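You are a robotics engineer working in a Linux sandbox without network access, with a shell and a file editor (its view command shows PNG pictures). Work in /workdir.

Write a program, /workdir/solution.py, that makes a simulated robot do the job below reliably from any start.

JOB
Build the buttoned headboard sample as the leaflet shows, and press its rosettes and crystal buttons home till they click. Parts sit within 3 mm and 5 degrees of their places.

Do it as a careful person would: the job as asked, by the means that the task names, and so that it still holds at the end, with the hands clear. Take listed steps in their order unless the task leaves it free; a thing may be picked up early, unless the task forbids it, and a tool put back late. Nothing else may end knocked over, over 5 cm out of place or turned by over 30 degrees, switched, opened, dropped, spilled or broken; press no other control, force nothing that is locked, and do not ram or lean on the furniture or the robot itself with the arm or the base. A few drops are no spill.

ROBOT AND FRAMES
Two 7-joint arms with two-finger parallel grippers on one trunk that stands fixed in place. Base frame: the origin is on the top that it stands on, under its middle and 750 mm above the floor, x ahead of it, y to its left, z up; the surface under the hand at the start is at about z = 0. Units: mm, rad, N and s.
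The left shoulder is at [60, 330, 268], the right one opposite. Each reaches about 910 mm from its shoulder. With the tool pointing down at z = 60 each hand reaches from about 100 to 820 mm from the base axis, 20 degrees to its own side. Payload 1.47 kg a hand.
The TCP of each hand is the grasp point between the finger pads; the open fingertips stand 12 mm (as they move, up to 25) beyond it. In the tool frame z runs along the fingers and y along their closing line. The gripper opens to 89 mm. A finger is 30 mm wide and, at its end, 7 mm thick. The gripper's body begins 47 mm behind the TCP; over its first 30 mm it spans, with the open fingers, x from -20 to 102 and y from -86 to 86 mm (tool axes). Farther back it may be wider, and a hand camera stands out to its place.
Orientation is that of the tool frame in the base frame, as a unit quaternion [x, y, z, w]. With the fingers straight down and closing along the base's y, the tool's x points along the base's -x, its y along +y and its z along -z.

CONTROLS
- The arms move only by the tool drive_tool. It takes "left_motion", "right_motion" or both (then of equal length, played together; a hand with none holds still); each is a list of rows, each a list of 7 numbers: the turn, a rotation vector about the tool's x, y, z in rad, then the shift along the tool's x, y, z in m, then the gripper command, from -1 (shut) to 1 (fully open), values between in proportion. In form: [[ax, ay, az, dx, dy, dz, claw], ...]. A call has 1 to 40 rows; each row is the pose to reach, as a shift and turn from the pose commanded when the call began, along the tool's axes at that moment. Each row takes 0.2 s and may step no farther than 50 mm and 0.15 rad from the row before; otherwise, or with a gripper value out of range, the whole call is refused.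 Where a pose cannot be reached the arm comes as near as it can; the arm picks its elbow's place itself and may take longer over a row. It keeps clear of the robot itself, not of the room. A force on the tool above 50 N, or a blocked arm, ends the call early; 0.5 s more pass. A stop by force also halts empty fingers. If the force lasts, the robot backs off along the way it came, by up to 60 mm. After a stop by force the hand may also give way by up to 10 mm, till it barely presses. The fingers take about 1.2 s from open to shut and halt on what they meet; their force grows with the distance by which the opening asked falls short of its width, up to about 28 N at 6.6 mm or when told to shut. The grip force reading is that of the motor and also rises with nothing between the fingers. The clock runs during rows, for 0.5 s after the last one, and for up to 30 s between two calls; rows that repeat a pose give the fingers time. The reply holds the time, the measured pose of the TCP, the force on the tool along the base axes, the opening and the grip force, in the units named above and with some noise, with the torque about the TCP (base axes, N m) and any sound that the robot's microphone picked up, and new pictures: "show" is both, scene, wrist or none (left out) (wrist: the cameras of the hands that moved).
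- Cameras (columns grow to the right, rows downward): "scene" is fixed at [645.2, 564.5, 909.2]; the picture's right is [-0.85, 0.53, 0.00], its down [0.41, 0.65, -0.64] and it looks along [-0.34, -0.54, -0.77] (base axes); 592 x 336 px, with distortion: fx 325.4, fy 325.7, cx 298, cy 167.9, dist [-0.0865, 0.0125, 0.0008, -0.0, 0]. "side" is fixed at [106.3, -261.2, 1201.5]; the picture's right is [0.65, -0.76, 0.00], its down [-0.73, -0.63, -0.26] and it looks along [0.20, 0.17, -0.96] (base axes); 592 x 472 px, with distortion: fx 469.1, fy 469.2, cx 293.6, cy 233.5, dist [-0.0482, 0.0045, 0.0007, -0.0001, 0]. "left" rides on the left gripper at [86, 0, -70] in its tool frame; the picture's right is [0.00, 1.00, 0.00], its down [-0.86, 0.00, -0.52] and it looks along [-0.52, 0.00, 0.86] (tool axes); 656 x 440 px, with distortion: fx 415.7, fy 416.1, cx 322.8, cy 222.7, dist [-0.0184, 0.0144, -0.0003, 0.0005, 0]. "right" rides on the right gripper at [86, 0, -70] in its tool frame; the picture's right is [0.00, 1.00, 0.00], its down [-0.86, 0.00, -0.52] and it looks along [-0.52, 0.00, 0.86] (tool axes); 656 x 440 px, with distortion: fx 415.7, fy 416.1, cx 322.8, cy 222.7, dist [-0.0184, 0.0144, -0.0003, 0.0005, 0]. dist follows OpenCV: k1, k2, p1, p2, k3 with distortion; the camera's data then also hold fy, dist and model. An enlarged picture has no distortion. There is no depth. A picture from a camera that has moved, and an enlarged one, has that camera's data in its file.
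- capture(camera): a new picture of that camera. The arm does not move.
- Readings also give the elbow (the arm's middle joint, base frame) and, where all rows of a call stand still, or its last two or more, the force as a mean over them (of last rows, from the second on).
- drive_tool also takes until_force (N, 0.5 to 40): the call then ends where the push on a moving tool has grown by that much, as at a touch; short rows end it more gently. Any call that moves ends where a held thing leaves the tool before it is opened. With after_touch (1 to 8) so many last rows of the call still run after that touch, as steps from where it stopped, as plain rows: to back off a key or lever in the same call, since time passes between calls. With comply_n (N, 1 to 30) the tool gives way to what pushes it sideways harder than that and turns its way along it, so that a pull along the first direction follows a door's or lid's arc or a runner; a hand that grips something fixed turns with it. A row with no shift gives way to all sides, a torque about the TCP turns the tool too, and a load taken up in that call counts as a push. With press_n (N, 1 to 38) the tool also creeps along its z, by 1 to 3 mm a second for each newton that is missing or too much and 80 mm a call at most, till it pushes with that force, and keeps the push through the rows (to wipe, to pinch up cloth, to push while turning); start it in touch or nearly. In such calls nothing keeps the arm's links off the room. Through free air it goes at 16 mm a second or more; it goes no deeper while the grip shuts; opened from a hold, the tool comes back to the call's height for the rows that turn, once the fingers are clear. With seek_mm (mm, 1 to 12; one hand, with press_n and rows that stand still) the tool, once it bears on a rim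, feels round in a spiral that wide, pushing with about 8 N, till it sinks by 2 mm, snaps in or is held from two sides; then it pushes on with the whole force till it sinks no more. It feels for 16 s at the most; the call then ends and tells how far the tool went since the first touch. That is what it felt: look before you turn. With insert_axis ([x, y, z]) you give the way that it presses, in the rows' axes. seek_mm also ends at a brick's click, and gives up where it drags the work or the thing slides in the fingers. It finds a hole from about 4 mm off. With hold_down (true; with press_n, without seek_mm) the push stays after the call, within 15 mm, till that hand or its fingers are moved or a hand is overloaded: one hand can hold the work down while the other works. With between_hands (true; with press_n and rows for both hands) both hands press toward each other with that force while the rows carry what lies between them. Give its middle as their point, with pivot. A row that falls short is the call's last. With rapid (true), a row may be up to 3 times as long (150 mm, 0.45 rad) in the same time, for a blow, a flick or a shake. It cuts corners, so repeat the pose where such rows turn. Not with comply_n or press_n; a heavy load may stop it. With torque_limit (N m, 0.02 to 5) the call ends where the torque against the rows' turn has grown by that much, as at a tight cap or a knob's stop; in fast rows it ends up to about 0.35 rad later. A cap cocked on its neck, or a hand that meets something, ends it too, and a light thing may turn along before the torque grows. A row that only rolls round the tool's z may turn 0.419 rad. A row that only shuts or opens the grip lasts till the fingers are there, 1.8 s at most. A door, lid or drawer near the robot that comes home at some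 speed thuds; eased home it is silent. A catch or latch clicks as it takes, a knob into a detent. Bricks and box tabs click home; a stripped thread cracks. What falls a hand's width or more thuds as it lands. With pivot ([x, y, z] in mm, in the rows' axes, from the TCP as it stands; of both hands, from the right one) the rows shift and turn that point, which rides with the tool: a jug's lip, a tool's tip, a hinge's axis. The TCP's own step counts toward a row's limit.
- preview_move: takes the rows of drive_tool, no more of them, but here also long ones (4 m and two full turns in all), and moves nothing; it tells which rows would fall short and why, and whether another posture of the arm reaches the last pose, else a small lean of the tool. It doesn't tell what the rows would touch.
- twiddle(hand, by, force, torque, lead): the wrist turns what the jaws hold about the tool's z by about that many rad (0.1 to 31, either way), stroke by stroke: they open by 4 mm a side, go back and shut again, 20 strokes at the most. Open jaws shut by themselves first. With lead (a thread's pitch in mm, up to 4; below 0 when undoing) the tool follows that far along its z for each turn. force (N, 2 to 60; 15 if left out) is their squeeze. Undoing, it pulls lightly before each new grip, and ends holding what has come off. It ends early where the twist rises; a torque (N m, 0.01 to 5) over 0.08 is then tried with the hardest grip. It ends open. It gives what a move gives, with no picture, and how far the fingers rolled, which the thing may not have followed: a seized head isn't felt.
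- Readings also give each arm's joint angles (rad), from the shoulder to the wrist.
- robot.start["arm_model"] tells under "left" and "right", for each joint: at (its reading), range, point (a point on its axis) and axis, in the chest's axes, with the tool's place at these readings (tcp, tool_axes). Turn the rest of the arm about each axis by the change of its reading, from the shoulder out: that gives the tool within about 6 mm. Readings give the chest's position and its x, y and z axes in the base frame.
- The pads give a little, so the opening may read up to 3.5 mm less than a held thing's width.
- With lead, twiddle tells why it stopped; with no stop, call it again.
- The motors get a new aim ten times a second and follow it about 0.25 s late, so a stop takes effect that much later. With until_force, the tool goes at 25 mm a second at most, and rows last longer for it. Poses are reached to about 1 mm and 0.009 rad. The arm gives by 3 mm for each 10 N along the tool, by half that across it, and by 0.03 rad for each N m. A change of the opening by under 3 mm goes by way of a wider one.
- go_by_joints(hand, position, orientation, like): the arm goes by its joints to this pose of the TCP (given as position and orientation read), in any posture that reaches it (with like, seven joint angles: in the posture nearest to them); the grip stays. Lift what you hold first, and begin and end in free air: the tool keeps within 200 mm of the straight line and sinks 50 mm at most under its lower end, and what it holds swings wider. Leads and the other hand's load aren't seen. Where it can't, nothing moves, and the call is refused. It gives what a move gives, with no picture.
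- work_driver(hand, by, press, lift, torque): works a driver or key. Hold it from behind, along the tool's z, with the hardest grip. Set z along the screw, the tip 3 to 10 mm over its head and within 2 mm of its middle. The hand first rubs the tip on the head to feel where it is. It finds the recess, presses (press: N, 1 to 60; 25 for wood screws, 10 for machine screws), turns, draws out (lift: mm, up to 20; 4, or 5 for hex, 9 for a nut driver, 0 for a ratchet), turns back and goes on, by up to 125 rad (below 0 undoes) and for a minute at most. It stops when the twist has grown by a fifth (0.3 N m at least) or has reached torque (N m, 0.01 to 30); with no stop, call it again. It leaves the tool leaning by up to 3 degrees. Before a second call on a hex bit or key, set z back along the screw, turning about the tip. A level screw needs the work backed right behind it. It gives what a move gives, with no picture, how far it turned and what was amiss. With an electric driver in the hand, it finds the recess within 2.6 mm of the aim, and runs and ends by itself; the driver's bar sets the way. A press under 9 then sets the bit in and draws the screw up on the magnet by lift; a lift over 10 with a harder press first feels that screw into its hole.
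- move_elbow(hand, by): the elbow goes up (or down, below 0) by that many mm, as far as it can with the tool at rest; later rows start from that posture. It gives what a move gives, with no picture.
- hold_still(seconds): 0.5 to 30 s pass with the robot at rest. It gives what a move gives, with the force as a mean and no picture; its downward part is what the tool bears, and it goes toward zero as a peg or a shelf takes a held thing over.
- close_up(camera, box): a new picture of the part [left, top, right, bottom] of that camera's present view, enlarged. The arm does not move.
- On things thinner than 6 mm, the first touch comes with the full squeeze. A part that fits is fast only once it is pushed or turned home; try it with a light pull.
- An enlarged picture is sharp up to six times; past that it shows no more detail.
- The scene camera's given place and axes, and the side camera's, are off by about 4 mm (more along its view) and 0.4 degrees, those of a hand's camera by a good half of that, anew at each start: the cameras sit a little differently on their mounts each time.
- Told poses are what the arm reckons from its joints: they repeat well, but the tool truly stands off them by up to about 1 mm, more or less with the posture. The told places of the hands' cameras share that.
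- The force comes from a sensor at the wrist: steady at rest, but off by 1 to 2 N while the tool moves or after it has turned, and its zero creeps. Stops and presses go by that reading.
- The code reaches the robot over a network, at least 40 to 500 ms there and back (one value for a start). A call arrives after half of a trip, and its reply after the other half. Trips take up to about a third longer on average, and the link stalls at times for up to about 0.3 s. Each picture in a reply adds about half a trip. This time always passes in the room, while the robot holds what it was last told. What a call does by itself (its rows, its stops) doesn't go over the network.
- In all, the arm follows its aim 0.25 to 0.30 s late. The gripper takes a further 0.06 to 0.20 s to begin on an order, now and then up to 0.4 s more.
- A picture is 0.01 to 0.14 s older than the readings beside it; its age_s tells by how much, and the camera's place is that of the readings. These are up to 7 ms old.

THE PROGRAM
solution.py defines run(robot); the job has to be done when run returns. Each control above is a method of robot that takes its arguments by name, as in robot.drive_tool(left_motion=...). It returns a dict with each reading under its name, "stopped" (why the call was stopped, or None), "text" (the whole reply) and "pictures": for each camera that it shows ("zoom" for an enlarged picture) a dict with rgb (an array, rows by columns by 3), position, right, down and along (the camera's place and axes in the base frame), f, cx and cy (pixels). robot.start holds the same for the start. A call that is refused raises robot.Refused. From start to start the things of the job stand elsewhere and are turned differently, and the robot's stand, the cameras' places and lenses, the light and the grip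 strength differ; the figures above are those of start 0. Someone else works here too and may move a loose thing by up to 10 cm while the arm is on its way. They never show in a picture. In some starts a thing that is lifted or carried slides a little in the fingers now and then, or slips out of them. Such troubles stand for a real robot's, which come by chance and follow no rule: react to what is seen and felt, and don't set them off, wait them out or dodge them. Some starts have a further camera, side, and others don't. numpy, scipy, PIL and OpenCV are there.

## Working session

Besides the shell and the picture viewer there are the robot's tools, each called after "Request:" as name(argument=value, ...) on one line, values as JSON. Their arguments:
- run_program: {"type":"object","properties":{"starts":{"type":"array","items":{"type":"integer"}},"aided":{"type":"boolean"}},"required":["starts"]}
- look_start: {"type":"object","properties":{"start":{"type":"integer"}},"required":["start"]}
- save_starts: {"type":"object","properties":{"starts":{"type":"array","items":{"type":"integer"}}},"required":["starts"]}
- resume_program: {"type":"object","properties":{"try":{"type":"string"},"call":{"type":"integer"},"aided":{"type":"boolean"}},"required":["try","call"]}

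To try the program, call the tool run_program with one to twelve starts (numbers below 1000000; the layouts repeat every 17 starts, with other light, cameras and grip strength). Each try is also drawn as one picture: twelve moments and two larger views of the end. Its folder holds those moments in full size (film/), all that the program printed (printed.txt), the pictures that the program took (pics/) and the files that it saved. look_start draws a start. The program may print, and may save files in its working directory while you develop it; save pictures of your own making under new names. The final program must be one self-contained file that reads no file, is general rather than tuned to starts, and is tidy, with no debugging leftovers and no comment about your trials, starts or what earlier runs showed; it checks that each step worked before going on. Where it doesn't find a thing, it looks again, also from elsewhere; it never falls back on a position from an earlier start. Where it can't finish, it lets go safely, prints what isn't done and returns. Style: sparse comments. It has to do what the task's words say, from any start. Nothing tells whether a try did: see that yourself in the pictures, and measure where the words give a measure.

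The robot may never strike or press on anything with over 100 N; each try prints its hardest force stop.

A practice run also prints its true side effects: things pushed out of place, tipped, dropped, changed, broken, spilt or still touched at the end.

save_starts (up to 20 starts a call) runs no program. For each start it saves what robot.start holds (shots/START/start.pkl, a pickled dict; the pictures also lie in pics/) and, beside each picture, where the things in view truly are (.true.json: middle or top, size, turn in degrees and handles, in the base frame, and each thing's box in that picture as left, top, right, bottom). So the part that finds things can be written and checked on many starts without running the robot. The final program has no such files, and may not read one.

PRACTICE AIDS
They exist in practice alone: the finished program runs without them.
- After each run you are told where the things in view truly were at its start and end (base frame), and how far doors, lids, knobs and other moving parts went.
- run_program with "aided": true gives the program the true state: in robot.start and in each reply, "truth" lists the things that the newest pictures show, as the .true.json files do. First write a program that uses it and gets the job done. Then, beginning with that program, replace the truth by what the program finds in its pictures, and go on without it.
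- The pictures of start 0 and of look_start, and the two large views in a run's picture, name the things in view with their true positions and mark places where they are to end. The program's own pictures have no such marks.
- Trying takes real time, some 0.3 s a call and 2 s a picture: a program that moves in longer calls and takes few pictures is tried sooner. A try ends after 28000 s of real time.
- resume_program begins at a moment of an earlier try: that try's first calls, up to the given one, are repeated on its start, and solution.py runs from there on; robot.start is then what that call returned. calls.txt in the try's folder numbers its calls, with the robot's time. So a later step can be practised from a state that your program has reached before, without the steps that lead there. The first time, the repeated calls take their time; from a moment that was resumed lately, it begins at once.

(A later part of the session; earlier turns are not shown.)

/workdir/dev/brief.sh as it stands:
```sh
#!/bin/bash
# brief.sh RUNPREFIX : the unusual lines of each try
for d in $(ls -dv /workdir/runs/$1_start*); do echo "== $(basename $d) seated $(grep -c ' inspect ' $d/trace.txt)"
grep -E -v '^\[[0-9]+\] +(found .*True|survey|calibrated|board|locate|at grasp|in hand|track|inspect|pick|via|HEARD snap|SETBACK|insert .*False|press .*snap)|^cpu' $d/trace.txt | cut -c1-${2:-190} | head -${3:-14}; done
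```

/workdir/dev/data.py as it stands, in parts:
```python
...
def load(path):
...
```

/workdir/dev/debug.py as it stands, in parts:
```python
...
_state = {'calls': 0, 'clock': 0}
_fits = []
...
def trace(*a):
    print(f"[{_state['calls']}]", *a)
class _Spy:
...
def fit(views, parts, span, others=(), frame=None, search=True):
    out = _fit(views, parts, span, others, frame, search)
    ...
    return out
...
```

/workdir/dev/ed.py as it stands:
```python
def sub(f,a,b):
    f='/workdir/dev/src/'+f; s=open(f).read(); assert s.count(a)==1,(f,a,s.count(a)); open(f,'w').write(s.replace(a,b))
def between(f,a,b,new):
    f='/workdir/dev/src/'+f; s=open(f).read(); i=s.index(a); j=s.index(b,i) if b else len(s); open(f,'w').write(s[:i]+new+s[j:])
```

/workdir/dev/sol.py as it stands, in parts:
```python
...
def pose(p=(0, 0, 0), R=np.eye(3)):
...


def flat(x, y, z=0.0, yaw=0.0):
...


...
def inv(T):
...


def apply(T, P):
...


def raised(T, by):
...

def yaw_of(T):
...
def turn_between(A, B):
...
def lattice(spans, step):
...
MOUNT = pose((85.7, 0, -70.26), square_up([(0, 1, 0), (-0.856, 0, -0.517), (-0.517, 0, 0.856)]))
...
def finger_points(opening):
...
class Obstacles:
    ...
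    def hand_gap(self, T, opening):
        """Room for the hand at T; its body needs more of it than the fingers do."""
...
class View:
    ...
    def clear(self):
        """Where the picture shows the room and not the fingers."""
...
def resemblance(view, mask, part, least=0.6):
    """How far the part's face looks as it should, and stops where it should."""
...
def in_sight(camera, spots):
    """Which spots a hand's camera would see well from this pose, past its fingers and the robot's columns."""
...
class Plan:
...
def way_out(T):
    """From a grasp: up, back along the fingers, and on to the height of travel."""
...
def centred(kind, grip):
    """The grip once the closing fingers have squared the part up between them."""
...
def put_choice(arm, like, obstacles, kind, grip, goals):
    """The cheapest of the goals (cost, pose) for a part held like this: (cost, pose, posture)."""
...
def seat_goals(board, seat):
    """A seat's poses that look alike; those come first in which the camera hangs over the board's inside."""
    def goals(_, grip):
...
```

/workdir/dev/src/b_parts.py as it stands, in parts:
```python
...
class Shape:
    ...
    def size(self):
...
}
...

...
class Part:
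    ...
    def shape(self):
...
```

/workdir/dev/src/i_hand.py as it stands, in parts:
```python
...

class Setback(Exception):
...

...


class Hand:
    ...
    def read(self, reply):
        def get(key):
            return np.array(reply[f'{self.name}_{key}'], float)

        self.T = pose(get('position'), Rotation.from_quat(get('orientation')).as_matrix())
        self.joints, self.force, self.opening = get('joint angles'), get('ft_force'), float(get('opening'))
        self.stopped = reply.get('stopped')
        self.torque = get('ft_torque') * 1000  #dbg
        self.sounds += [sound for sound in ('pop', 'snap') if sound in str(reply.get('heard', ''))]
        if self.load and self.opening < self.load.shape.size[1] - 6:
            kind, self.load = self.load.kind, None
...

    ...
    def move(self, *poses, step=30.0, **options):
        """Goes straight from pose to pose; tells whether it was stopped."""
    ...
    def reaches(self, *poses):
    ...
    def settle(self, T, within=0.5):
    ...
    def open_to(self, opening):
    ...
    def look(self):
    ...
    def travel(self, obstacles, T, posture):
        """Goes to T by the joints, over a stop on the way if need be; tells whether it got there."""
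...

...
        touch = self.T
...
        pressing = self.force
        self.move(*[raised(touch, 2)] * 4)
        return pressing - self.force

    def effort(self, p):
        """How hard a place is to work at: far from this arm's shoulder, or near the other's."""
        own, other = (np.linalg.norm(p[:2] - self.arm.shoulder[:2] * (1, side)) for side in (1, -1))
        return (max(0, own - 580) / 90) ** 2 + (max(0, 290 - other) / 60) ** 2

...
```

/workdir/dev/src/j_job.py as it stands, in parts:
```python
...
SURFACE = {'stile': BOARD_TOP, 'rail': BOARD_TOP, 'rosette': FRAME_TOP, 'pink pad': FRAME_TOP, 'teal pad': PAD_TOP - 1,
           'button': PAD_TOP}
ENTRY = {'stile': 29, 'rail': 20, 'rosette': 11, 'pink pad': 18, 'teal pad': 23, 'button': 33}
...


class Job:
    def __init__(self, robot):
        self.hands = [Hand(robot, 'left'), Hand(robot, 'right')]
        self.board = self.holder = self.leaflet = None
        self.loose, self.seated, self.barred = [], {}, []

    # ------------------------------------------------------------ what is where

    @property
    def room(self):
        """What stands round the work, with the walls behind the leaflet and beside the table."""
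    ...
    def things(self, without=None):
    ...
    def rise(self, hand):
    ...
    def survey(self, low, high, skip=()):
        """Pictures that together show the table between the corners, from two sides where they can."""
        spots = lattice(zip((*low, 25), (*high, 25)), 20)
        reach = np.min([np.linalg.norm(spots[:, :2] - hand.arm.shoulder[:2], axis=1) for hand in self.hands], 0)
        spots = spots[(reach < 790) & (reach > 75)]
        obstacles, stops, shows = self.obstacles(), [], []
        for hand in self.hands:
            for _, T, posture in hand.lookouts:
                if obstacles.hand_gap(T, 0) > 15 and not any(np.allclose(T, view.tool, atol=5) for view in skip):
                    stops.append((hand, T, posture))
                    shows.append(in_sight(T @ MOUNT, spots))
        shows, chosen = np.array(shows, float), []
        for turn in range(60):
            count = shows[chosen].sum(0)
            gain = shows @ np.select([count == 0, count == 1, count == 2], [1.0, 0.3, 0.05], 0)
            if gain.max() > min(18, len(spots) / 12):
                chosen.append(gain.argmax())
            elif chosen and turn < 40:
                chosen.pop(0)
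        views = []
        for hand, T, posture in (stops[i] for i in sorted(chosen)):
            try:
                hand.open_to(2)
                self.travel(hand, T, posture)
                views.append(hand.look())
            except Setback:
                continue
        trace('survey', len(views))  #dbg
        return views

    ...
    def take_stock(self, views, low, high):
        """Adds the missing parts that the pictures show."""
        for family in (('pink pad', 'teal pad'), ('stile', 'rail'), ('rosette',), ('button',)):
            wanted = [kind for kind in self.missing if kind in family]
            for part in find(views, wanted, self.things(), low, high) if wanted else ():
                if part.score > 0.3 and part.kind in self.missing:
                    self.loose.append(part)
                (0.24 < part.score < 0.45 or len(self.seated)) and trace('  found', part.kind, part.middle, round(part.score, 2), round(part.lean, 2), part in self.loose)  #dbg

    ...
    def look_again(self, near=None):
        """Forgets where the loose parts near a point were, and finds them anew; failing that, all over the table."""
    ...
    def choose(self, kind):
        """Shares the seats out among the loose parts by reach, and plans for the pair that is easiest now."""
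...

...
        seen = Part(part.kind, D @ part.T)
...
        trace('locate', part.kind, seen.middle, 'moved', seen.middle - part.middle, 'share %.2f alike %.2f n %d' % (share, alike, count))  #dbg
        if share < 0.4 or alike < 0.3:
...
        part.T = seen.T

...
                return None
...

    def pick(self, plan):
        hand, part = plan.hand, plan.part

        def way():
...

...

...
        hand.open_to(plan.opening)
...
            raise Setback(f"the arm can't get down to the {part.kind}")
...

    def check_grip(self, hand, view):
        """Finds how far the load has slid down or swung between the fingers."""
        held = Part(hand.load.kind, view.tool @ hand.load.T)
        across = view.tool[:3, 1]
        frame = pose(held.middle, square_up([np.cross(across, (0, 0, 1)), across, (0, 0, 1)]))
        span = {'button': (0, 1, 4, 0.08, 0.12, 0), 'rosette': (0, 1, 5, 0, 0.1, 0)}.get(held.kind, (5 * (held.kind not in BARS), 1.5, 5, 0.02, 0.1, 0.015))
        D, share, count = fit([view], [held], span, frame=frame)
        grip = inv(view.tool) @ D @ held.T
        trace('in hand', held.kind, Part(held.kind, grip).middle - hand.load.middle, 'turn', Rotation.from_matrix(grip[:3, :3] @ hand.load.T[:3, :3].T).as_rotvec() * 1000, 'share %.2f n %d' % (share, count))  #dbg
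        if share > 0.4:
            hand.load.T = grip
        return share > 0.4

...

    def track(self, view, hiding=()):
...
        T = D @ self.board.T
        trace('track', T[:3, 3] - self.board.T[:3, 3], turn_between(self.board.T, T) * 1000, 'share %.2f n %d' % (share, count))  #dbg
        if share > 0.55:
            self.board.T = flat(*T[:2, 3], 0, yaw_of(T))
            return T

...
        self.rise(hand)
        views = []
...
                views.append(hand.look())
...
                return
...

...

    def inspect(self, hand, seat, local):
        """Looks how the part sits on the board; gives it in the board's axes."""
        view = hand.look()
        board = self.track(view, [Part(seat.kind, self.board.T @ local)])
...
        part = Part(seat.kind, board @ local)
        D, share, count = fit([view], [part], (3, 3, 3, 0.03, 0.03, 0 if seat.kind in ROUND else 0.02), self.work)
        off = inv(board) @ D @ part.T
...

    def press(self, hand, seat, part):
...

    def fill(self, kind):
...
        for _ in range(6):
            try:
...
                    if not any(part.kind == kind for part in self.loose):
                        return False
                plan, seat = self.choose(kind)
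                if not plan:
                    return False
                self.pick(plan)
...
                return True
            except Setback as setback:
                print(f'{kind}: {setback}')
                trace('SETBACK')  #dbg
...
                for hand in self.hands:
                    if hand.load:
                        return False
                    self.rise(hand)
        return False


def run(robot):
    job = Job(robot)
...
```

Request:
run_program(starts=[0,1,3,4], aided=true)

```text
start 0: the program ran to its end; ended at 293 s after 122 calls; force stops 0; side effects: hb stile0 is still touched; picture: runs/015_start0/film.png
truly, at the start (base frame, mm): plywood backboard middle [479.0, -83.0, 24.0], turned -89.0 degrees; short stile middle [442.0, -285.0, 9.0], turned -3.0 degrees; long rail middle [436.0, -424.0, 9.0], turned -1.0 degrees; short stile middle [427.0, -358.0, 9.0], turned 9.0 degrees; long rail middle [434.0, -528.0, 9.0], turned -171.0 degrees; pink velvet pad middle [347.0, 173.0, 13.0], turned -5.0 degrees; teal velvet pad middle [258.0, 198.0, 13.0], turned -2.0 degrees; teal velvet pad middle [444.0, 176.0, 13.0], turned -4.0 degrees; pink velvet pad middle [552.0, 171.0, 13.0], turned 2.0 degrees; corner rosette middle [367.0, 300.0, 9.0], turned -26.0 degrees; corner rosette middle [633.0, 211.0, 9.0], turned -122.0 degrees; corner rosette middle [450.0, 320.0, 9.0], turned 154.0 degrees; corner rosette middle [222.0, 374.0, 9.0], turned -35.0 degrees; crystal stud button middle [265.0, 74.0, 25.0], turned 54.0 degrees; crystal stud button middle [161.0, -13.0, 25.0], turned 102.0 degrees; crystal stud button middle [184.0, -280.0, 25.0], turned -139.0 degrees
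truly, at the end (base frame, mm): plywood backboard middle [471.0, -99.0, 24.0], turned -91.0 degrees; short stile middle [219.0, -607.0, 316.0], turned -10.0 degrees; long rail middle [436.0, -424.0, 9.0], turned -1.0 degrees; short stile middle [468.0, -228.0, 27.0], turned -1.0 degrees; long rail middle [434.0, -528.0, 9.0], turned -171.0 degrees; pink velvet pad middle [347.0, 173.0, 13.0], turned -5.0 degrees; teal velvet pad middle [258.0, 198.0, 13.0], turned -2.0 degrees; teal velvet pad middle [444.0, 176.0, 13.0], turned -4.0 degrees; pink velvet pad middle [552.0, 171.0, 13.0], turned 2.0 degrees; corner rosette middle [367.0, 300.0, 9.0], turned -26.0 degrees; corner rosette middle [633.0, 211.0, 9.0], turned -122.0 degrees; corner rosette middle [450.0, 320.0, 9.0], turned 154.0 degrees; corner rosette middle [222.0, 374.0, 9.0], turned -35.0 degrees; crystal stud button middle [265.0, 74.0, 25.0], turned 54.0 degrees; crystal stud button middle [161.0, -13.0, 25.0], turned 102.0 degrees; crystal stud button middle [184.0, -280.0, 25.0], turned -139.0 degrees
2.8]
[70]   found teal pad [445.1 176.6  12.5] 0.87 0.0 True
[70]   found pink pad [347.  172.9  12.5] 0.85 0.0 True
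[70]   found teal pad [258.3 198.5  12.5] 0.84 0.0 True
[70]   found pink pad [551.9 170.9  12.5] 0.82 0.0 True
[70]   found rail [ 432.7 -528.3    9. ] 0.8 0.0 True
[70]   found stile [ 425.9 -358.3    9. ] 0.78 0.0 True
[70]   found rail [ 434.8 -424.2    9. ] 0.76 0.0 True
[70]   found stile [ 441.  -285.1    9. ] 0.74 0.0 True
[70]   found rosette [222.3 374.2   9. ] 0.72 0.0 True
[70]   found rosette [450.5 320.8   9. ] 0.68 0.0 True
[70]   found rosette [367.3 300.    9. ] 0.67 0.0 True
[70]   found rosette [633.3 210.6   9. ] 0.66 0.0 True
[70]   found button [ 258.5 -362.4   40.2] 0.57 0.0 True
[70]   found button [ 193.2 -171.7   40.2] 0.57 0.0 True
[70]   found button [134.  116.3  40.2] 0.54 0.0 True
[70]   found button [153.4  38.5  40.2] 0.54 0.0 True
[70]   found button [263.8  74.2  40.2] 0.54 0.0 True
[70]   found button [ 185.5 -281.3   40.2] 0.54 0.0 True
[70]   found button [ 253.6 -120.5   40.2] 0.51 0.0 True
[70]   found button [160.7 -13.1  40.2] 0.48 0.0 True
[70] pick right stile [ 425.9 -358.3    9. ] cost 0.0 tilt 0.00 48 [-0.  -0.3 -0.   2.5 -0.   0.9 -0.2]
[74] locate stile [ 426.7 -358.4    9. ] moved [ 0.8 -0.1  0. ] share 0.82 alike 1.00 n 172
[76] locate stile [ 427.  -358.4    9. ] moved [ 0.3 -0.   0. ] share 0.84 alike 1.00 n 150
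[77] at grasp [ 0.1 -0.1 -0.6]
[83] in hand stile [0.  0.3 0.5] turn [ 0.3 -0.5  4. ] share 0.96 n 68
[83] track [-0.8 -0.5  0.3] [ 0.4 -0.4 -0.3] share 0.75 n 128
[89] insert stile off [0.1 0.3] height 16.2 release -1.0 True
[90] seek off [-0.4 -4.6] height -4.4 [  5.8   1.2 -37.2] 
[94] track [-4.3  1.8  1.3] [ 4.   3.1 18.6] share 0.34 n 155
stile: the board isn't where it was
[94] SETBACK
[97] pick right stile [ 441.  -285.1    9. ] cost 0.0 tilt 0.00 48 [ 0.1 -0.2  0.1  2.5  0.   0.9  0.2]
[102] locate stile [ 441.3 -285.6    9. ] moved [ 0.4 -0.4  0. ] share 0.79 alike 0.73 n 173
[104] locate stile [ 442.  -285.6    9. ] moved [ 0.6 -0.   0. ] share 0.78 alike 1.00 n 150
[106] at grasp [-0.6  0.   0.1]
[112] in hand stile [-0.   0.3  0.6] turn [0.3 0.1 1.9] share 0.93 n 66
[112] track [-6.  -4.8 -0.1] [ 1.3  2.1 26.8] share 0.81 n 121
[118] insert stile off [0.9 0.2] height 18.1 release -1.0 True
[119] seek off [-4.5 -9.8] height 15.7 [ 8.9  8.3 25.5] 
[120] seek off [ -6.4 -10.6] height 13.9 [ 1.2 -5.8 51.5] 
stile: the stile won't go in
[120] SETBACK
not done: stile
cpu 31

start 1: the program ran to its end; ended at 216 s after 92 calls; force stops 0; side effects: hb stile0 is still touched; picture: runs/015_start1/film.png
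truly, at the start (base frame, mm): plywood backboard middle [465.0, -7.0, 24.0], turned -84.0 degrees; short stile middle [445.0, -195.0, 9.0], turned 0.0 degrees; long rail middle [510.0, -337.0, 9.0], turned 9.0 degrees; short stile middle [393.0, -246.0, 9.0], turned -1.0 degrees; long rail middle [334.0, -417.0, 9.0], turned -1.0 degrees; pink velvet pad middle [350.0, 256.0, 13.0], turned -1.0 degrees; teal velvet pad middle [264.0, 335.0, 13.0], turned 4.0 degrees; teal velvet pad middle [291.0, 509.0, 13.0], turned 62.0 degrees; pink velvet pad middle [562.0, 298.0, 13.0], turned -172.0 degrees; corner rosette middle [420.0, 387.0, 9.0], turned -39.0 degrees; corner rosette middle [85.0, 229.0, 9.0], turned 130.0 degrees; corner rosette middle [473.0, 280.0, 9.0], turned -25.0 degrees; corner rosette middle [612.0, 467.0, 9.0], turned 131.0 degrees; crystal stud button middle [185.0, 133.0, 25.0], turned -115.0 degrees; crystal stud button middle [264.0, 81.0, 25.0], turned -49.0 degrees; crystal stud button middle [145.0, 194.0, 25.0], turned 70.0 degrees
truly, at the end (base frame, mm): plywood backboard middle [467.0, 23.0, 24.0], turned -84.0 degrees; short stile middle [176.0, -599.0, 311.0], turned -10.0 degrees; long rail middle [510.0, -337.0, 9.0], turned 9.0 degrees; short stile middle [393.0, -246.0, 9.0], turned -1.0 degrees; long rail middle [334.0, -417.0, 9.0], turned -1.0 degrees; pink velvet pad middle [350.0, 256.0, 13.0], turned -1.0 degrees; teal velvet pad middle [264.0, 335.0, 13.0], turned 4.0 degrees; teal velvet pad middle [291.0, 509.0, 13.0], turned 62.0 degrees; pink velvet pad middle [562.0, 298.0, 13.0], turned -172.0 degrees; corner rosette middle [420.0, 387.0, 9.0], turned -39.0 degrees; corner rosette middle [85.0, 229.0, 9.0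], turned 130.0 degrees; corner rosette middle [473.0, 280.0, 9.0], turned -25.0 degrees; corner rosette middle [612.0, 467.0, 9.0], turned 131.0 degrees; crystal stud button middle [185.0, 133.0, 25.0], turned -115.0 degrees; crystal stud button middle [264.0, 81.0, 25.0], turned -49.0 degrees; crystal stud button middle [145.0, 194.0, 25.0], turned 70.0 degrees
[16] survey (200, -300) (620, 480) 6 uncovered 0.0
[22] calibrated right [-0.9 -1.7 -0.3] [-2.8  0.4  1. ] 0.10065168176372173
[29] calibrated left [-1.6  0.  -1.5] [-2.4  0.1  0.2] 0.11013880820970756
[74] survey (-40, np.float64(-646.8358735236095)) (np.float64(813.0331717456597), np.float64(633.1641264763905)) 22 uncovered 0.014919941775836972
[74] board [465.6  -6.8   0. ] 0.09982180114709771 leaflet [623.  -63.9   0. ] holder [288.5 -21.8  12.8]
[74]   found teal pad [291.2 509.5  12.5] 0.94 0.0 True
[74]   found teal pad [264.1 335.4  12.5] 0.89 0.0 True
[74]   found pink pad [562.7 298.5  12.5] 0.88 0.0 True
[74]   found pink pad [350.5 256.6  12.5] 0.85 0.0 True
[74]   found rail [ 509.2 -336.8    9. ] 0.8 0.0 True
[74]   found stile [ 444.4 -194.5    9. ] 0.75 0.0 True
[74]   found stile [ 392.1 -245.5    9. ] 0.73 0.0 True
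[74]   found rail [ 334.3 -416.3    9. ] 0.67 0.0 True
[74]   found rosette [473.  280.4   9. ] 0.73 0.0 True
[74]   found rosette [ 84.9 229.1   9. ] 0.71 0.0 True
[74]   found rosette [611.9 467.7   9. ] 0.69 0.0 True
[74]   found rosette [420.6 387.6   9. ] 0.66 0.0 True
[74]   found button [ 230.3 -264.9   40.2] 0.64 0.0 True
[74]   found button [172.8   3.2  40.2] 0.58 0.0 True
[74]   found button [265.7  81.9  40.2] 0.57 0.0 True
[74]   found button [225.7 -12.2  40.2] 0.56 0.0 True
[74]   found button [174.2 -80.6  40.2] 0.53 0.0 True
[74]   found button [ 222.8 -170.4   40.2] 0.53 0.0 True
[74]   found button [145.9 193.9  40.2] 0.49 0.0 True
[74]   found button [187.  133.5  40.2] 0.49 0.0 True
[74] pick right stile [ 444.4 -194.5    9. ] cost 2.3 tilt 0.00 48 [-0.1  0.   0.4  2.2 -0.   0.9  0.3]
[78] locate stile [ 444.1 -194.7    9. ] moved [-0.2 -0.2  0. ] share 0.75 alike 0.81 n 232
[80] locate stile [ 443.8 -194.9    9. ] moved [-0.3 -0.2  0. ] share 0.71 alike 0.97 n 162
[82] at grasp [ 0.8 -0.1 -0.7]
[88] in hand stile [-0.  -0.1  0.4] turn [-0.2 -7.5  2.2] share 0.70 n 95
[88] track [ 2.8  2.  -0.4] [ 0.1 -1.2 -3. ] share 0.33 n 190
stile: the board isn't where it was
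[88] SETBACK
not done: stile
cpu 33

start 3: the program ran to its end; ended at 259 s after 112 calls; force stops 0; side effects: hb stile0 is still touched; picture: runs/015_start3/film.png
truly, at the start (base frame, mm): plywood backboard middle [390.0, 145.0, 24.0], turned -88.0 degrees; short stile middle [399.0, -83.0, 9.0], turned 0.0 degrees; long rail middle [348.0, -336.0, 9.0], turned 13.0 degrees; short stile middle [404.0, -136.0, 9.0], turned 180.0 degrees; long rail middle [341.0, -215.0, 9.0], turned -176.0 degrees; pink velvet pad middle [320.0, 400.0, 13.0], turned 1.0 degrees; teal velvet pad middle [46.0, 472.0, 13.0], turned -177.0 degrees; teal velvet pad middle [403.0, 422.0, 13.0], turned 5.0 degrees; pink velvet pad middle [571.0, 518.0, 13.0], turned 170.0 degrees; corner rosette middle [223.0, 364.0, 9.0], turned 43.0 degrees; corner rosette middle [482.0, 511.0, 9.0], turned 37.0 degrees; corner rosette middle [483.0, 370.0, 9.0], turned 127.0 degrees; corner rosette middle [244.0, 511.0, 9.0], turned -2.0 degrees; crystal stud button middle [160.0, 393.0, 25.0], turned -52.0 degrees; crystal stud button middle [148.0, 176.0, 25.0], turned 40.0 degrees; crystal stud button middle [230.0, 196.0, 31.0], turned 90.0 degrees
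truly, at the end (base frame, mm): plywood backboard middle [387.0, 139.0, 24.0], turned -89.0 degrees; short stile middle [219.0, -607.0, 312.0], turned 170.0 degrees; long rail middle [348.0, -336.0, 9.0], turned 13.0 degrees; short stile middle [390.0, 10.0, 27.0], turned -179.0 degrees; long rail middle [341.0, -215.0, 9.0], turned -176.0 degrees; pink velvet pad middle [320.0, 400.0, 13.0], turned 1.0 degrees; teal velvet pad middle [46.0, 472.0, 13.0], turned -177.0 degrees; teal velvet pad middle [403.0, 422.0, 13.0], turned 5.0 degrees; pink velvet pad middle [571.0, 518.0, 13.0], turned 170.0 degrees; corner rosette middle [223.0, 364.0, 9.0], turned 43.0 degrees; corner rosette middle [482.0, 511.0, 9.0], turned 37.0 degrees; corner rosette middle [483.0, 370.0, 9.0], turned 127.0 degrees; corner rosette middle [244.0, 511.0, 9.0], turned -2.0 degrees; crystal stud button middle [160.0, 393.0, 25.0], turned -52.0 degrees; crystal stud button middle [148.0, 176.0, 25.0], turned 40.0 degrees; crystal stud button middle [230.0, 196.0, 31.0], turned 90.0 degrees
974982144565), np.float64(786.3727578196778)) 20 uncovered 0.017127286882055275
[70] board [390.5 146.4   0. ] 0.03187491176722617 leaflet [563.3 118.2   0. ] holder [230.4 129.6  12.8]
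[70]   found pink pad [319.5 399.7  12.5] 0.89 0.0 True
[70]   found pink pad [570.9 518.1  12.5] 0.87 0.0 True
[70]   found teal pad [402.4 421.7  12.5] 0.86 0.0 True
[70]   found teal pad [ 46.2 479.9  12.5] 0.54 0.0 True
[70]   found rail [ 341.2 -214.9    9. ] 0.84 0.0 True
[70]   found rail [ 348.3 -335.8    9. ] 0.83 0.0 True
[70]   found stile [398.8 -81.3   9. ] 0.81 0.0 True
[70]   found stile [ 404.5 -136.8    9. ] 0.78 0.0 True
[70]   found rosette [221.9 363.6   9. ] 0.75 0.0 True
[70]   found rosette [243.3 511.4   9. ] 0.72 0.0 True
[70]   found rosette [481.6 510.9   9. ] 0.71 0.0 True
[70]   found rosette [482.4 370.1   9. ] 0.7 0.0 True
[70]   found button [228.6 195.   40.2] 0.66 0.0 True
[70]   found button [135.7 273.7  40.2] 0.6 0.0 True
[70]   found button [125.5  61.9  40.2] 0.59 0.0 True
[70]   found button [148.7 174.8  40.2] 0.56 0.0 True
[70]   found button [159.9 393.4  40.2] 0.55 0.0 True
[70]   found button [193.7   8.9  40.2] 0.54 0.0 True
[70]   found button [112.1 -72.   40.2] 0.49 0.0 True
[70]   found button [ 191.3 -103.7   40.2] 0.48 0.0 True
[70] pick right stile [ 404.5 -136.8    9. ] cost 1.5 tilt 0.00 38 [ 0.5 -0.2 -0.   2.4 -0.   0.9 -2.6]
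[74] locate stile [ 403.9 -136.5    9. ] moved [-0.6  0.3  0. ] share 0.92 alike 1.00 n 174
[76] locate stile [ 403.1 -136.4    9. ] moved [-0.8  0.1  0. ] share 0.93 alike 1.00 n 152
[77] at grasp [0.4 0.1 0.4]
[83] in hand stile [-0.   0.3  0.4] turn [0.3 1.8 2.3] share 0.96 n 66
[83] track [ 0.3 -1.3 -0.3] [-1.  -0.7 -3.9] share 0.86 n 136
[89] insert stile off [-0.1  0.2] height 27.7 release -1.0 True
[90] seek off [-7.  -5.9] height -2.1 [ 1.4 -1.4 18.3] 
[94] track [-2.4  0.5 -1.1] [1.3 3.5 0.1] share 0.37 n 170
[94] inspect stile [ 0.7 -4.7 -1. ] [ 5.2 23.4 20.1] share 0.35 n 156 []
[95] pick right stile [398.8 -81.3   9. ] cost 0.0 tilt 0.00 48 [ 0.7 -0.1 -0.1  2.3 -0.   0.9 -2.5]
[99] locate stile [398.2 -82.8   9. ] moved [-0.6 -1.5  0. ] share 0.90 alike 1.00 n 173
[101] locate stile [398.1 -82.9   9. ] moved [-0.1 -0.   0. ] share 0.92 alike 1.00 n 151
[102] at grasp [-0.5  0.1 -0.3]
[108] in hand stile [0.  0.3 0.5] turn [0.2 1.8 4. ] share 0.92 n 69
[108] track [-0.6 -1.1 -1. ] [ 1.7  2.7 -6.8] share 0.35 n 128
stile: the board isn't where it was
[108] SETBACK
not done: stile
cpu 31

start 4: the program ran to its end; ended at 350 s after 146 calls; force stops 0; side effects: hb rail0 is still touched; picture: runs/015_start4/film.png
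truly, at the start (base frame, mm): plywood backboard middle [454.0, 7.0, 24.0], turned -95.0 degrees; short stile middle [441.0, -196.0, 9.0], turned -6.0 degrees; long rail middle [431.0, -330.0, 9.0], turned -178.0 degrees; short stile middle [466.0, -263.0, 9.0], turned -2.0 degrees; long rail middle [452.0, -389.0, 9.0], turned 2.0 degrees; pink velvet pad middle [364.0, 305.0, 13.0], turned -6.0 degrees; teal velvet pad middle [187.0, 209.0, 13.0], turned -12.0 degrees; teal velvet pad middle [509.0, 263.0, 13.0], turned 175.0 degrees; pink velvet pad middle [656.0, 305.0, 13.0], turned 174.0 degrees; corner rosette middle [446.0, 456.0, 9.0], turned -20.0 degrees; corner rosette middle [555.0, 424.0, 9.0], turned -35.0 degrees; corner rosette middle [278.0, 272.0, 9.0], turned 20.0 degrees; corner rosette middle [317.0, 529.0, 9.0], turned -75.0 degrees; crystal stud button middle [288.0, 141.0, 31.0], turned 89.0 degrees; crystal stud button middle [172.0, -91.0, 25.0], turned -177.0 degrees; crystal stud button middle [215.0, -140.0, 25.0], turned 4.0 degrees
truly, at the end (base frame, mm): plywood backboard middle [453.0, 5.0, 24.0], turned -92.0 degrees; short stile middle [450.0, -124.0, 27.0], turned -2.0 degrees; long rail middle [219.0, -607.0, 313.0], turned 170.0 degrees; short stile middle [458.0, 134.0, 27.0], turned -2.0 degrees; long rail middle [452.0, -389.0, 9.0], turned 2.0 degrees; pink velvet pad middle [364.0, 305.0, 13.0], turned -6.0 degrees; teal velvet pad middle [187.0, 209.0, 13.0], turned -12.0 degrees; teal velvet pad middle [509.0, 263.0, 13.0], turned 175.0 degrees; pink velvet pad middle [656.0, 305.0, 13.0], turned 174.0 degrees; corner rosette middle [446.0, 456.0, 9.0], turned -20.0 degrees; corner rosette middle [555.0, 424.0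, 9.0], turned -35.0 degrees; corner rosette middle [278.0, 272.0, 9.0], turned 20.0 degrees; corner rosette middle [317.0, 529.0, 9.0], turned -75.0 degrees; crystal stud button middle [288.0, 141.0, 31.0], turned 89.0 degrees; crystal stud button middle [172.0, -91.0, 25.0], turned -177.0 degrees; crystal stud button middle [215.0, -140.0, 25.0], turned 4.0 degrees
1 -90.6  40.2] 0.53 0.0 True
[74]   found button [199.2 -41.4  40.2] 0.52 0.0 True
[74]   found button [154.3  62.8  40.2] 0.51 0.0 True
[74]   found button [ 254.7 -237.3   40.2] 0.49 0.0 True
[74]   found button [ 812.5 -139.    14.2] 0.28 0.0 False
[74] pick right stile [ 440.9 -196.6    9. ] cost 0.1 tilt 0.00 48 [ 0.2 -0.1  0.2  2.4  0.   0.9 -2.7]
[78] locate stile [ 440.3 -196.2    9. ] moved [-0.5  0.4  0. ] share 0.88 alike 1.00 n 173
[80] locate stile [ 440.3 -196.1    9. ] moved [-0.1  0.1  0. ] share 0.86 alike 1.00 n 149
[81] at grasp [-0.1 -0.2 -0.3]
[87] in hand stile [-0.   0.3  0.9] turn [0.3 6.6 0.2] share 0.95 n 64
[87] track [-0.5  0.2 -0.3] [-0.8 -1.5 -4.3] share 0.91 n 141
[90] insert stile off [0.2 0.3] height -0.3 release -1.0 False
[94] track [ 0.1 -0.2  0.1] [-1.7 -0.3 -0.1] share 0.91 n 186
[94] inspect stile [ 1.1  0.2 -0.6] [-0.5  4.2  1.4] share 0.90 n 147 []
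[95] pick right stile [ 466.1 -263.5    9. ] cost 0.0 tilt 0.00 48 [ 0.3 -0.1 -0.1  2.4 -0.   0.9  0.2]
[99] locate stile [ 466.6 -262.9    9. ] moved [0.4 0.6 0. ] share 0.82 alike 1.00 n 173
[101] locate stile [ 467.7 -263.3    9. ] moved [ 1.2 -0.4  0. ] share 0.84 alike 1.00 n 148
[103] at grasp [-0.2  0.3  1.1]
[109] in hand stile [0.  0.2 1.5] turn [ 0.3 -0.1  0.7] share 0.87 n 64
[109] track [-0.1 -0.4 -0.2] [ 2.1 -0.2  0.2] share 0.87 n 138
[115] insert stile off [ 0.9 -0.7] height 23.6 release -1.0 True
[116] seek off [-7.5  0.9] height -3.0 [ -6.   -0.1 -17.9] 
[120] track [-1.9 -2.5 -2.1] [ 7.1 -0.3 13.4] share 0.40 n 179
[120] inspect stile [ 0.1  4.3 -0.3] [ -6.3 -12.2  38.2] share 0.72 n 151 []
[121] pick right rail [ 430.4 -330.4    9. ] cost 0.4 tilt 0.00 43 [ 0.1 -0.2 -0.1  2.5 -0.   0.9  0. ]
[125] locate rail [ 432.4 -330.4    9. ] moved [1.9 0.1 0. ] share 0.86 alike 1.00 n 153
[127] locate rail [ 432.4 -330.7    9. ] moved [ 0.  -0.4  0. ] share 0.81 alike 1.00 n 152
[128] at grasp [ 0.5 -0.3 -0.1]
[134] in hand rail [-0.   0.2  0.4] turn [  0.2 -10.   -0.2] share 0.87 n 64
[134] track [-0.1  2.4 -1.7] [ 1.9  6.  15.6] share 0.52 n 136
[140] insert rail off [-0.1  0.1] height 20.7 release -1.0 True
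[141] seek off [-3.2 -1. ] height 10.7 [-8.2 -2.5 -7.2] ight hand): it sank and bears again, or is held from two sides; the commanded pose is now 
[142] seek off [ 1.7 -5. ] height 4.3 [-10.2  14.4 -42.6] ight hand): it sank and bears again, or is held from two sides; the commanded pose is now 
rail: the rail won't go in
[142] SETBACK
not done: rail
cpu 33
```

```bash
cd /workdir
cd dev && python3 - <<'E'
from ed import *
sub('i_hand.py','    def effort(','''    def feel(self):
        """Leans a little harder on what it has touched, and backs off; gives the force with which that pushed back."""
        touch = self.T
        self.move(*[raised(touch, -1.2)] * 4)
        pressing = self.force
        self.move(*[raised(touch, 2)] * 4)
        return pressing - self.force

    def effort(''')
sub('i_hand.py','''            kind, self.load = self.load.kind, None
            raise Setback(f'the {kind} slipped out')''','''            kind, self.load = self.load.kind, None
            raise Setback(f'the {kind} slipped out', self.T[:3, 3])''')
sub('i_hand.py','''class Setback(Exception):
    """A step went otherwise than it should; the job looks again and tries anew."""
''','''class Setback(Exception):
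    """A step went otherwise than it should; the job looks again round `place`, if there is one, and tries anew."""

    def __init__(self, text, place=None):
        super().__init__(text)
        self.place = place
''')
between('j_job.py','OUTWARD =','\n\nclass Job','''ALONG = [(x * 2.5, 0) for x in (1, -1, 2, -2, 3, -3)]
AROUND = [(2, 0), (-2, 0), (0, 2), (0, -2), (4, 0), (-4, 0)]
''')
between('j_job.py','    def locate(','    def check_grip','''    def locate(self, view, part, lengthwise=True):
        """Fits a loose part to a near picture."""
        span = (6, 6, 5, 0, 0, 0) if part.kind == 'button' else (7 * lengthwise, 7, 0, 0, 0, 0 if part.kind in ROUND else 0.05)
        D, share, count = fit([view], [part], span, self.things(part), pose(part.middle, part.T[:3, :3]))
        seen = Part(part.kind, D @ part.T)
        alike = resemblance(view, view.clear, seen, 0.2)
        trace('locate', part.kind, seen.middle, 'moved', seen.middle - part.middle, 'share %.2f alike %.2f n %d' % (share, alike, count))  #dbg
        if share < 0.4 or alike < 0.3:
            raise Setback(f"the {part.kind} isn't where it was", part.middle)
        part.T = seen.T

    def over_end(self, hand, part, T):
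        """The pose T, moved along a bar till the camera looks straight down on its end; None where there is no room."""
        along = part.T[:3, 0] * np.sign(part.T[:3, 0] @ T[:3, 0])
        end, obstacles = part.middle + along * part.shape.size[0] / 2, self.obstacles()
        for shift in range(0, 150, 10):
            U = pose(shift * along) @ T
            if obstacles.hand_gap(U, round(hand.opening)) < 5:
                return None
            _, down, ahead = apply(inv(U @ MOUNT), end)
            if down > -0.45 * ahead:
                return U if hand.reaches(U) else None

    def pick(self, plan):
        hand, part = plan.hand, plan.part

        def way():
            return way_out(part.T @ inv(plan.grip))

        def approach(*poses, step=5.0):
            if hand.move(*poses, step=step, until_force=5):
                raise Setback(f'the hand met something on its way to the {part.kind}', part.middle)

        trace('pick', hand.name, part.kind, part.middle, 'cost %.1f' % plan.cost, 'tilt %.2f' % np.arccos(min(1, -way()[0][2, 2])), plan.opening, plan.pick_posture)  #dbg
        self.barred.append((hand, way()[0]))
        self.travel(hand, way()[3], plan.pick_posture)
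        hand.open_to(plan.opening)
        self.locate(hand.look(), part)
        if not hand.reaches(*way()[2::-1]):
            raise Setback(f"the arm can't get down to the {part.kind}")
        over_end = self.over_end(hand, part, way()[2]) if part.kind in BARS else None
        if over_end is not None:
            approach(over_end)
            self.locate(hand.look(), part)
        approach(*way()[2:0:-1])
        self.locate(hand.look(), part, part.kind not in BARS)
        hand.settle(way()[1], 1.0)
        approach(way()[0], step=2.5)
        grip = inv(hand.T) @ part.T
        trace('at grasp', (inv(way()[0]) @ hand.T)[:3, 3])  #dbg
        hand.open_to(0)
        if abs(hand.opening - part.shape.size[1] + 1) > 3:
            hand.open_to(plan.opening)
            raise Setback(f'the fingers missed the {part.kind}', part.middle)
        self.loose.remove(part)
        hand.sounds.clear()
        hand.load = Part(part.kind, centred(part.kind, grip))
        if hand.move(way()[1], step=5, until_force=12) or hand.move(*way()[2:], until_force=12):
            raise Setback(f'the {part.kind} caught on something')
        self.barred.pop()

''')
sub('b_parts.py',"ROUND = ('rosette', 'button')","BARS, ROUND = ('stile', 'rail'), ('rosette', 'button')")
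sub('j_job.py',"(0, 1.5, 5, 0.02, 0.1, 0.015))","(5 * (held.kind not in BARS), 1.5, 5, 0.02, 0.1, 0.015))")
between('j_job.py','    def track(','    def inspect','''    def track(self, view, hiding=()):
        """The board's pose as this picture has it, or None."""
        work, frame = self.work, pose(view.tool[:3, 3] * (1, 1, 0))
        D, share, count = fit([view], work, (4, 4, 2, 0.008, 0.008, 0.015), work + self.loose + list(hiding), frame)
        T = D @ self.board.T
        trace('track', T[:3, 3] - self.board.T[:3, 3], turn_between(self.board.T, T) * 1000, 'share %.2f n %d' % (share, count))  #dbg
        if share > 0.55:
            self.board.T = flat(*T[:2, 3], 0, yaw_of(T))
            return T

    def find_board(self, hand):
        """Finds the work anew from high above, after it has been moved."""
        self.rise(hand)
        views = []
        stops = [stop for stop in hand.lookouts if self.obstacles().hand_gap(stop[1], 0) > 15]
        spots = apply(self.board.T, lattice(((-200, 200), (-230, 230), (20, 20)), 30))
        for _, T, posture in sorted(stops, key=lambda stop: -in_sight(stop[1] @ MOUNT, spots).sum())[:6]:
            if len(views) < 2 and hand.travel(self.obstacles(), T, posture):
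                views.append(hand.look())
        work, guesses = self.work[:1] + self.work[5:13], []
        for view, x, y, turn in product(views[:1], range(-90, 91, 45), range(-90, 91, 45), (-0.25, 0, 0.25)):
            T = self.board.T @ flat(x, y, 0, turn)
            parts = [Part(part.kind, T @ inv(self.board.T) @ part.T) for part in work]
            D, share, _ = fit([view], parts, (24, 24, 0, 0, 0, 0.13), parts)
            guesses.append(Part('board', D @ T, share))
        for guess in sorted(guesses, key=lambda guess: -guess.score)[:4]:
            parts = [Part(part.kind, guess.T @ inv(self.board.T) @ part.T) for part in self.work]
            D, share, _ = fit(views, parts, (6, 6, 0, 0, 0, 0.03), parts)
            trace('board again', (D @ guess.T)[:3, 3], 'share %.2f %.2f' % (guess.score, share))  #dbg
            if share > 0.5:
                self.board.T = D @ guess.T
                return
        raise Setback("the board isn't to be found")

    def carry(self, hand, goals, around, height):
        """Brings the load this high over the easiest of the goals; gives that goal and a picture."""
        _, goal, posture = put_choice(hand.arm, hand.joints, around, hand.load.kind, hand.load.T, goals(hand, hand.load.T))
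        if goal is None:
            raise Setback(f"the {hand.load.kind} can't be put there as it is held")
        self.travel(hand, way_out(goal @ inv(hand.load.T))[3], posture)
        if hand.move(raised(goal @ inv(hand.load.T), height), until_force=8, step=5):
            raise Setback(f'the {hand.load.kind} met something on its way')
        view = hand.look()
        self.check_grip(hand, view)
        return goal, view

    def put(self, hand, seat):
        kind = seat.kind
        for _ in range(3):
            goal, view = self.carry(hand, seat_goals(self.board, seat), Obstacles(self.room + self.loose), ENTRY[kind] + 40)
            local = inv(self.board.T) @ goal
            board = self.track(view, [Part(kind, view.tool @ hand.load.T)])
            if board is not None:
                break
            self.find_board(hand)
        else:
            raise Setback("the board can't be made out from near")
        outward = board[:2, :2] @ np.sign(seat.T[:2, 3])
        if not self.insert(hand, kind, board @ local @ inv(hand.load.T), outward):
            raise Setback(f"the {kind} won't go in")
        self.release(hand)
        part = self.inspect(hand, seat, local)
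        if kind in ROUND:
            self.press(hand, seat, part)
        self.seated[seat] = part
        self.rise(hand)

    def release(self, hand):
        width, hand.load = hand.load.shape.size[1], None
        hand.open_to(width + 10)
        hand.move(raised(hand.T, 20), step=5)
        hand.move(raised(hand.T, 60))

    def insert(self, hand, kind, T, outward):
        """Lowers the load toward the tool pose T, giving way to chamfers and trying beside where it lands on a flat."""
        fingers = apply(T, finger_points(round(hand.opening)))[:, 2].min()
        release = max(SURFACE[kind] + 1 - fingers, 2.5 if kind in ROUND else -1)
        pokes = [T[:2, :2] @ poke for poke in (ALONG if kind in BARS else AROUND)]
        shift, nudges, height = 0.4 * outward * (kind == 'rail'), 0, ENTRY[kind] + 3
        hand.move(raised(T, ENTRY[kind] + 6), step=10, until_force=8)
        while True:
            hand.settle(raised(flat(*shift) @ T, height + 2))
            touched = hand.move(raised(flat(*shift) @ T, release), step=1.2, until_force=4)
            height, shift = hand.T[2, 3] - T[2, 3], hand.T[:2, 3] - T[:2, 3]
            trace('insert', kind, 'off', shift, 'height %.1f release %.1f' % (height, release), touched)  #dbg
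            if not touched or height < release + 2.5:
                return True
            push, nudges = hand.feel(), nudges + 1
            trace('   push', push, hand.torque)  #dbg
            inside = height < ENTRY[kind] - 4.5
            if nudges <= 2 + inside and np.linalg.norm(push[:2]) > max(0.6, 0.25 * push[2]):
                shift += (0.6 if inside else 1.0) * push[:2] / np.linalg.norm(push[:2])
            elif nudges <= 3 and inside and kind == 'rail':
                shift += 0.6 * outward
            elif inside and kind in BARS:
                return True
            elif pokes:
                shift, nudges = pokes.pop(0), 0
            else:
                return False

''')
sub('j_job.py','''Part(seat.kind, self.board.T @ local)])
''','''Part(seat.kind, self.board.T @ local)])
        board = self.board.T if board is None else board
''')
between('j_job.py','    def fill(','def run','''    def fill(self, kind):
        """Seats one more part of this kind; tells whether it did."""
        place = None
        for _ in range(6):
            try:
                if place is not None or not any(part.kind == kind for part in self.loose):
                    self.look_again(place)
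                    if not any(part.kind == kind for part in self.loose):
                        return False
                plan, seat = self.choose(kind)
                if not plan:
                    return False
                self.pick(plan)
                self.put(plan.hand, seat)
                return True
            except Setback as setback:
                print(f'{kind}: {setback}')
                trace('SETBACK')  #dbg
                place = setback.place
                for hand in self.hands:
                    if hand.load:
                        return False
                    self.rise(hand)
        return False


''')
sub('j_job.py',"                hand.open_to(2)\n                self.travel","                hand.open_to(2)\n                self.travel")
sub('j_job.py',"part.score > 0.24 and trace('  found',","(0.24 < part.score < 0.45 or len(self.seated)) and trace('  found',")
sub('j_job.py',"trace('survey', low, high, len(views), 'uncovered', (shows[chosen].sum(0) == 0).mean())","trace('survey', len(views))")
E
sed -i "s/if who not in ('confirm', 'find_leaflet', 'calibrate'):/if who not in ('confirm', 'find_leaflet', 'calibrate', 'find_board'):/" debug.py
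python3 - <<'E'
s=open('/workdir/dev/debug.py').read()
s=s.replace('''def trace(*a):
    print(f"[{_state['calls']}]", *a)''','''_out = open('trace.txt', 'w'); _print = print
def print(*a):
    _print(*a, file=_out); _out.flush()
def trace(*a):
    print(f"[{_state['calls']}]", *a)''')
open('/workdir/dev/debug.py','w').write(s)
E
sed -i 's/printed.txt/trace.txt/g' brief.sh
cd ..; bash dev/build.sh dev/debug.py
```

```text
(no output)
```

Request:
run_program(starts=[0,1,4], aided=true)

```text
start 0: the program ran to its end; ended at 1330 s after 704 calls; force stops 0; side effects: none; picture: runs/016_start0/film.png
truly, at the start (base frame, mm): plywood backboard middle [479.0, -83.0, 24.0], turned -89.0 degrees; short stile middle [442.0, -285.0, 9.0], turned -3.0 degrees; long rail middle [436.0, -424.0, 9.0], turned -1.0 degrees; short stile middle [427.0, -358.0, 9.0], turned 9.0 degrees; long rail middle [434.0, -528.0, 9.0], turned -171.0 degrees; pink velvet pad middle [347.0, 173.0, 13.0], turned -5.0 degrees; teal velvet pad middle [258.0, 198.0, 13.0], turned -2.0 degrees; teal velvet pad middle [444.0, 176.0, 13.0], turned -4.0 degrees; pink velvet pad middle [552.0, 171.0, 13.0], turned 2.0 degrees; corner rosette middle [367.0, 300.0, 9.0], turned -26.0 degrees; corner rosette middle [633.0, 211.0, 9.0], turned -122.0 degrees; corner rosette middle [450.0, 320.0, 9.0], turned 154.0 degrees; corner rosette middle [222.0, 374.0, 9.0], turned -35.0 degrees; crystal stud button middle [265.0, 74.0, 25.0], turned 54.0 degrees; crystal stud button middle [161.0, -13.0, 25.0], turned 102.0 degrees; crystal stud button middle [184.0, -280.0, 25.0], turned -139.0 degrees
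truly, at the end (base frame, mm): plywood backboard middle [477.0, -83.0, 24.0], turned -89.0 degrees; short stile middle [476.0, 47.0, 27.0], turned 0.0 degrees; long rail middle [378.0, -84.0, 27.0], turned 91.0 degrees; short stile middle [478.0, -212.0, 27.0], turned 1.0 degrees; long rail middle [577.0, -81.0, 27.0], turned -89.0 degrees; pink velvet pad middle [478.0, -168.0, 31.0], turned -90.0 degrees; teal velvet pad middle [478.0, -111.0, 31.0], turned -90.0 degrees; teal velvet pad middle [477.0, -54.0, 31.0], turned -90.0 degrees; pink velvet pad middle [475.0, 2.0, 31.0], turned 91.0 degrees; corner rosette middle [577.0, -211.0, 47.0], turned -116.0 degrees; corner rosette middle [575.0, 47.0, 45.0], turned -90.0 degrees; corner rosette middle [380.0, -213.0, 45.0], turned 15.0 degrees; corner rosette middle [377.0, 45.0, 45.0], turned 174.0 degrees; crystal stud button middle [514.0, 2.0, 31.0], turned -7.0 degrees; crystal stud button middle [439.0, -55.0, 31.0], turned 14.0 degrees; crystal stud button middle [440.0, -168.0, 31.0], turned 69.0 degrees

start 1: the program ran to its end; ended at 1518 s after 714 calls; force stops 0; side effects: none; picture: runs/016_start1/film.png
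truly, at the start (base frame, mm): plywood backboard middle [465.0, -7.0, 24.0], turned -84.0 degrees; short stile middle [445.0, -195.0, 9.0], turned 0.0 degrees; long rail middle [510.0, -337.0, 9.0], turned 9.0 degrees; short stile middle [393.0, -246.0, 9.0], turned -1.0 degrees; long rail middle [334.0, -417.0, 9.0], turned -1.0 degrees; pink velvet pad middle [350.0, 256.0, 13.0], turned -1.0 degrees; teal velvet pad middle [264.0, 335.0, 13.0], turned 4.0 degrees; teal velvet pad middle [291.0, 509.0, 13.0], turned 62.0 degrees; pink velvet pad middle [562.0, 298.0, 13.0], turned -172.0 degrees; corner rosette middle [420.0, 387.0, 9.0], turned -39.0 degrees; corner rosette middle [85.0, 229.0, 9.0], turned 130.0 degrees; corner rosette middle [473.0, 280.0, 9.0], turned -25.0 degrees; corner rosette middle [612.0, 467.0, 9.0], turned 131.0 degrees; crystal stud button middle [185.0, 133.0, 25.0], turned -115.0 degrees; crystal stud button middle [264.0, 81.0, 25.0], turned -49.0 degrees; crystal stud button middle [145.0, 194.0, 25.0], turned 70.0 degrees
truly, at the end (base frame, mm): plywood backboard middle [465.0, -7.0, 24.0], turned -84.0 degrees; short stile middle [477.0, -136.0, 27.0], turned 6.0 degrees; long rail middle [563.0, 3.0, 27.0], turned 96.0 degrees; short stile middle [452.0, 122.0, 27.0], turned 6.0 degrees; long rail middle [366.0, -16.0, 27.0], turned 96.0 degrees; pink velvet pad middle [457.0, 78.0, 31.0], turned 96.0 degrees; teal velvet pad middle [467.0, -35.0, 31.0], turned 96.0 degrees; teal velvet pad middle [461.0, 22.0, 31.0], turned 96.0 degrees; pink velvet pad middle [472.0, -92.0, 31.0], turned -84.0 degrees; corner rosette middle [354.0, 111.0, 45.0], turned -60.0 degrees; corner rosette middle [379.0, -145.0, 45.0],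 turned 46.0 degrees; corner rosette middle [576.0, -126.0, 45.0], turned 130.0 degrees; corner rosette middle [551.0, 131.0, 45.0], turned 167.0 degrees; crystal stud button middle [419.0, 73.0, 31.0], turned 132.0 degrees; crystal stud button middle [500.0, 24.0, 31.0], turned 165.0 degrees; crystal stud button middle [145.0, 194.0, 25.0], turned 70.0 degrees

start 4: the program ran to its end; ended at 327 s after 187 calls; force stops 0; side effects: hb stile1 is still touched; picture: runs/016_start4/film.png
truly, at the start (base frame, mm): plywood backboard middle [454.0, 7.0, 24.0], turned -95.0 degrees; short stile middle [441.0, -196.0, 9.0], turned -6.0 degrees; long rail middle [431.0, -330.0, 9.0], turned -178.0 degrees; short stile middle [466.0, -263.0, 9.0], turned -2.0 degrees; long rail middle [452.0, -389.0, 9.0], turned 2.0 degrees; pink velvet pad middle [364.0, 305.0, 13.0], turned -6.0 degrees; teal velvet pad middle [187.0, 209.0, 13.0], turned -12.0 degrees; teal velvet pad middle [509.0, 263.0, 13.0], turned 175.0 degrees; pink velvet pad middle [656.0, 305.0, 13.0], turned 174.0 degrees; corner rosette middle [446.0, 456.0, 9.0], turned -20.0 degrees; corner rosette middle [555.0, 424.0, 9.0], turned -35.0 degrees; corner rosette middle [278.0, 272.0, 9.0], turned 20.0 degrees; corner rosette middle [317.0, 529.0, 9.0], turned -75.0 degrees; crystal stud button middle [288.0, 141.0, 31.0], turned 89.0 degrees; crystal stud button middle [172.0, -91.0, 25.0], turned -177.0 degrees; crystal stud button middle [215.0, -140.0, 25.0], turned 4.0 degrees
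truly, at the end (base frame, mm): plywood backboard middle [454.0, 7.0, 24.0], turned -95.0 degrees; short stile middle [441.0, -121.0, 27.0], turned -5.0 degrees; long rail middle [431.0, -330.0, 9.0], turned -178.0 degrees; short stile middle [221.0, -608.0, 311.0], turned -10.0 degrees; long rail middle [452.0, -389.0, 9.0], turned 2.0 degrees; pink velvet pad middle [364.0, 305.0, 13.0], turned -6.0 degrees; teal velvet pad middle [187.0, 209.0, 13.0], turned -12.0 degrees; teal velvet pad middle [509.0, 263.0, 13.0], turned 175.0 degrees; pink velvet pad middle [656.0, 305.0, 13.0], turned 174.0 degrees; corner rosette middle [446.0, 456.0, 9.0], turned -20.0 degrees; corner rosette middle [555.0, 424.0, 9.0], turned -35.0 degrees; corner rosette middle [278.0, 272.0, 9.0], turned 20.0 degrees; corner rosette middle [317.0, 529.0, 9.0], turned -75.0 degrees; crystal stud button middle [288.0, 141.0, 31.0], turned 89.0 degrees; crystal stud button middle [172.0, -91.0, 25.0], turned -177.0 degrees; crystal stud button middle [215.0, -140.0, 25.0], turned 4.0 degrees
```

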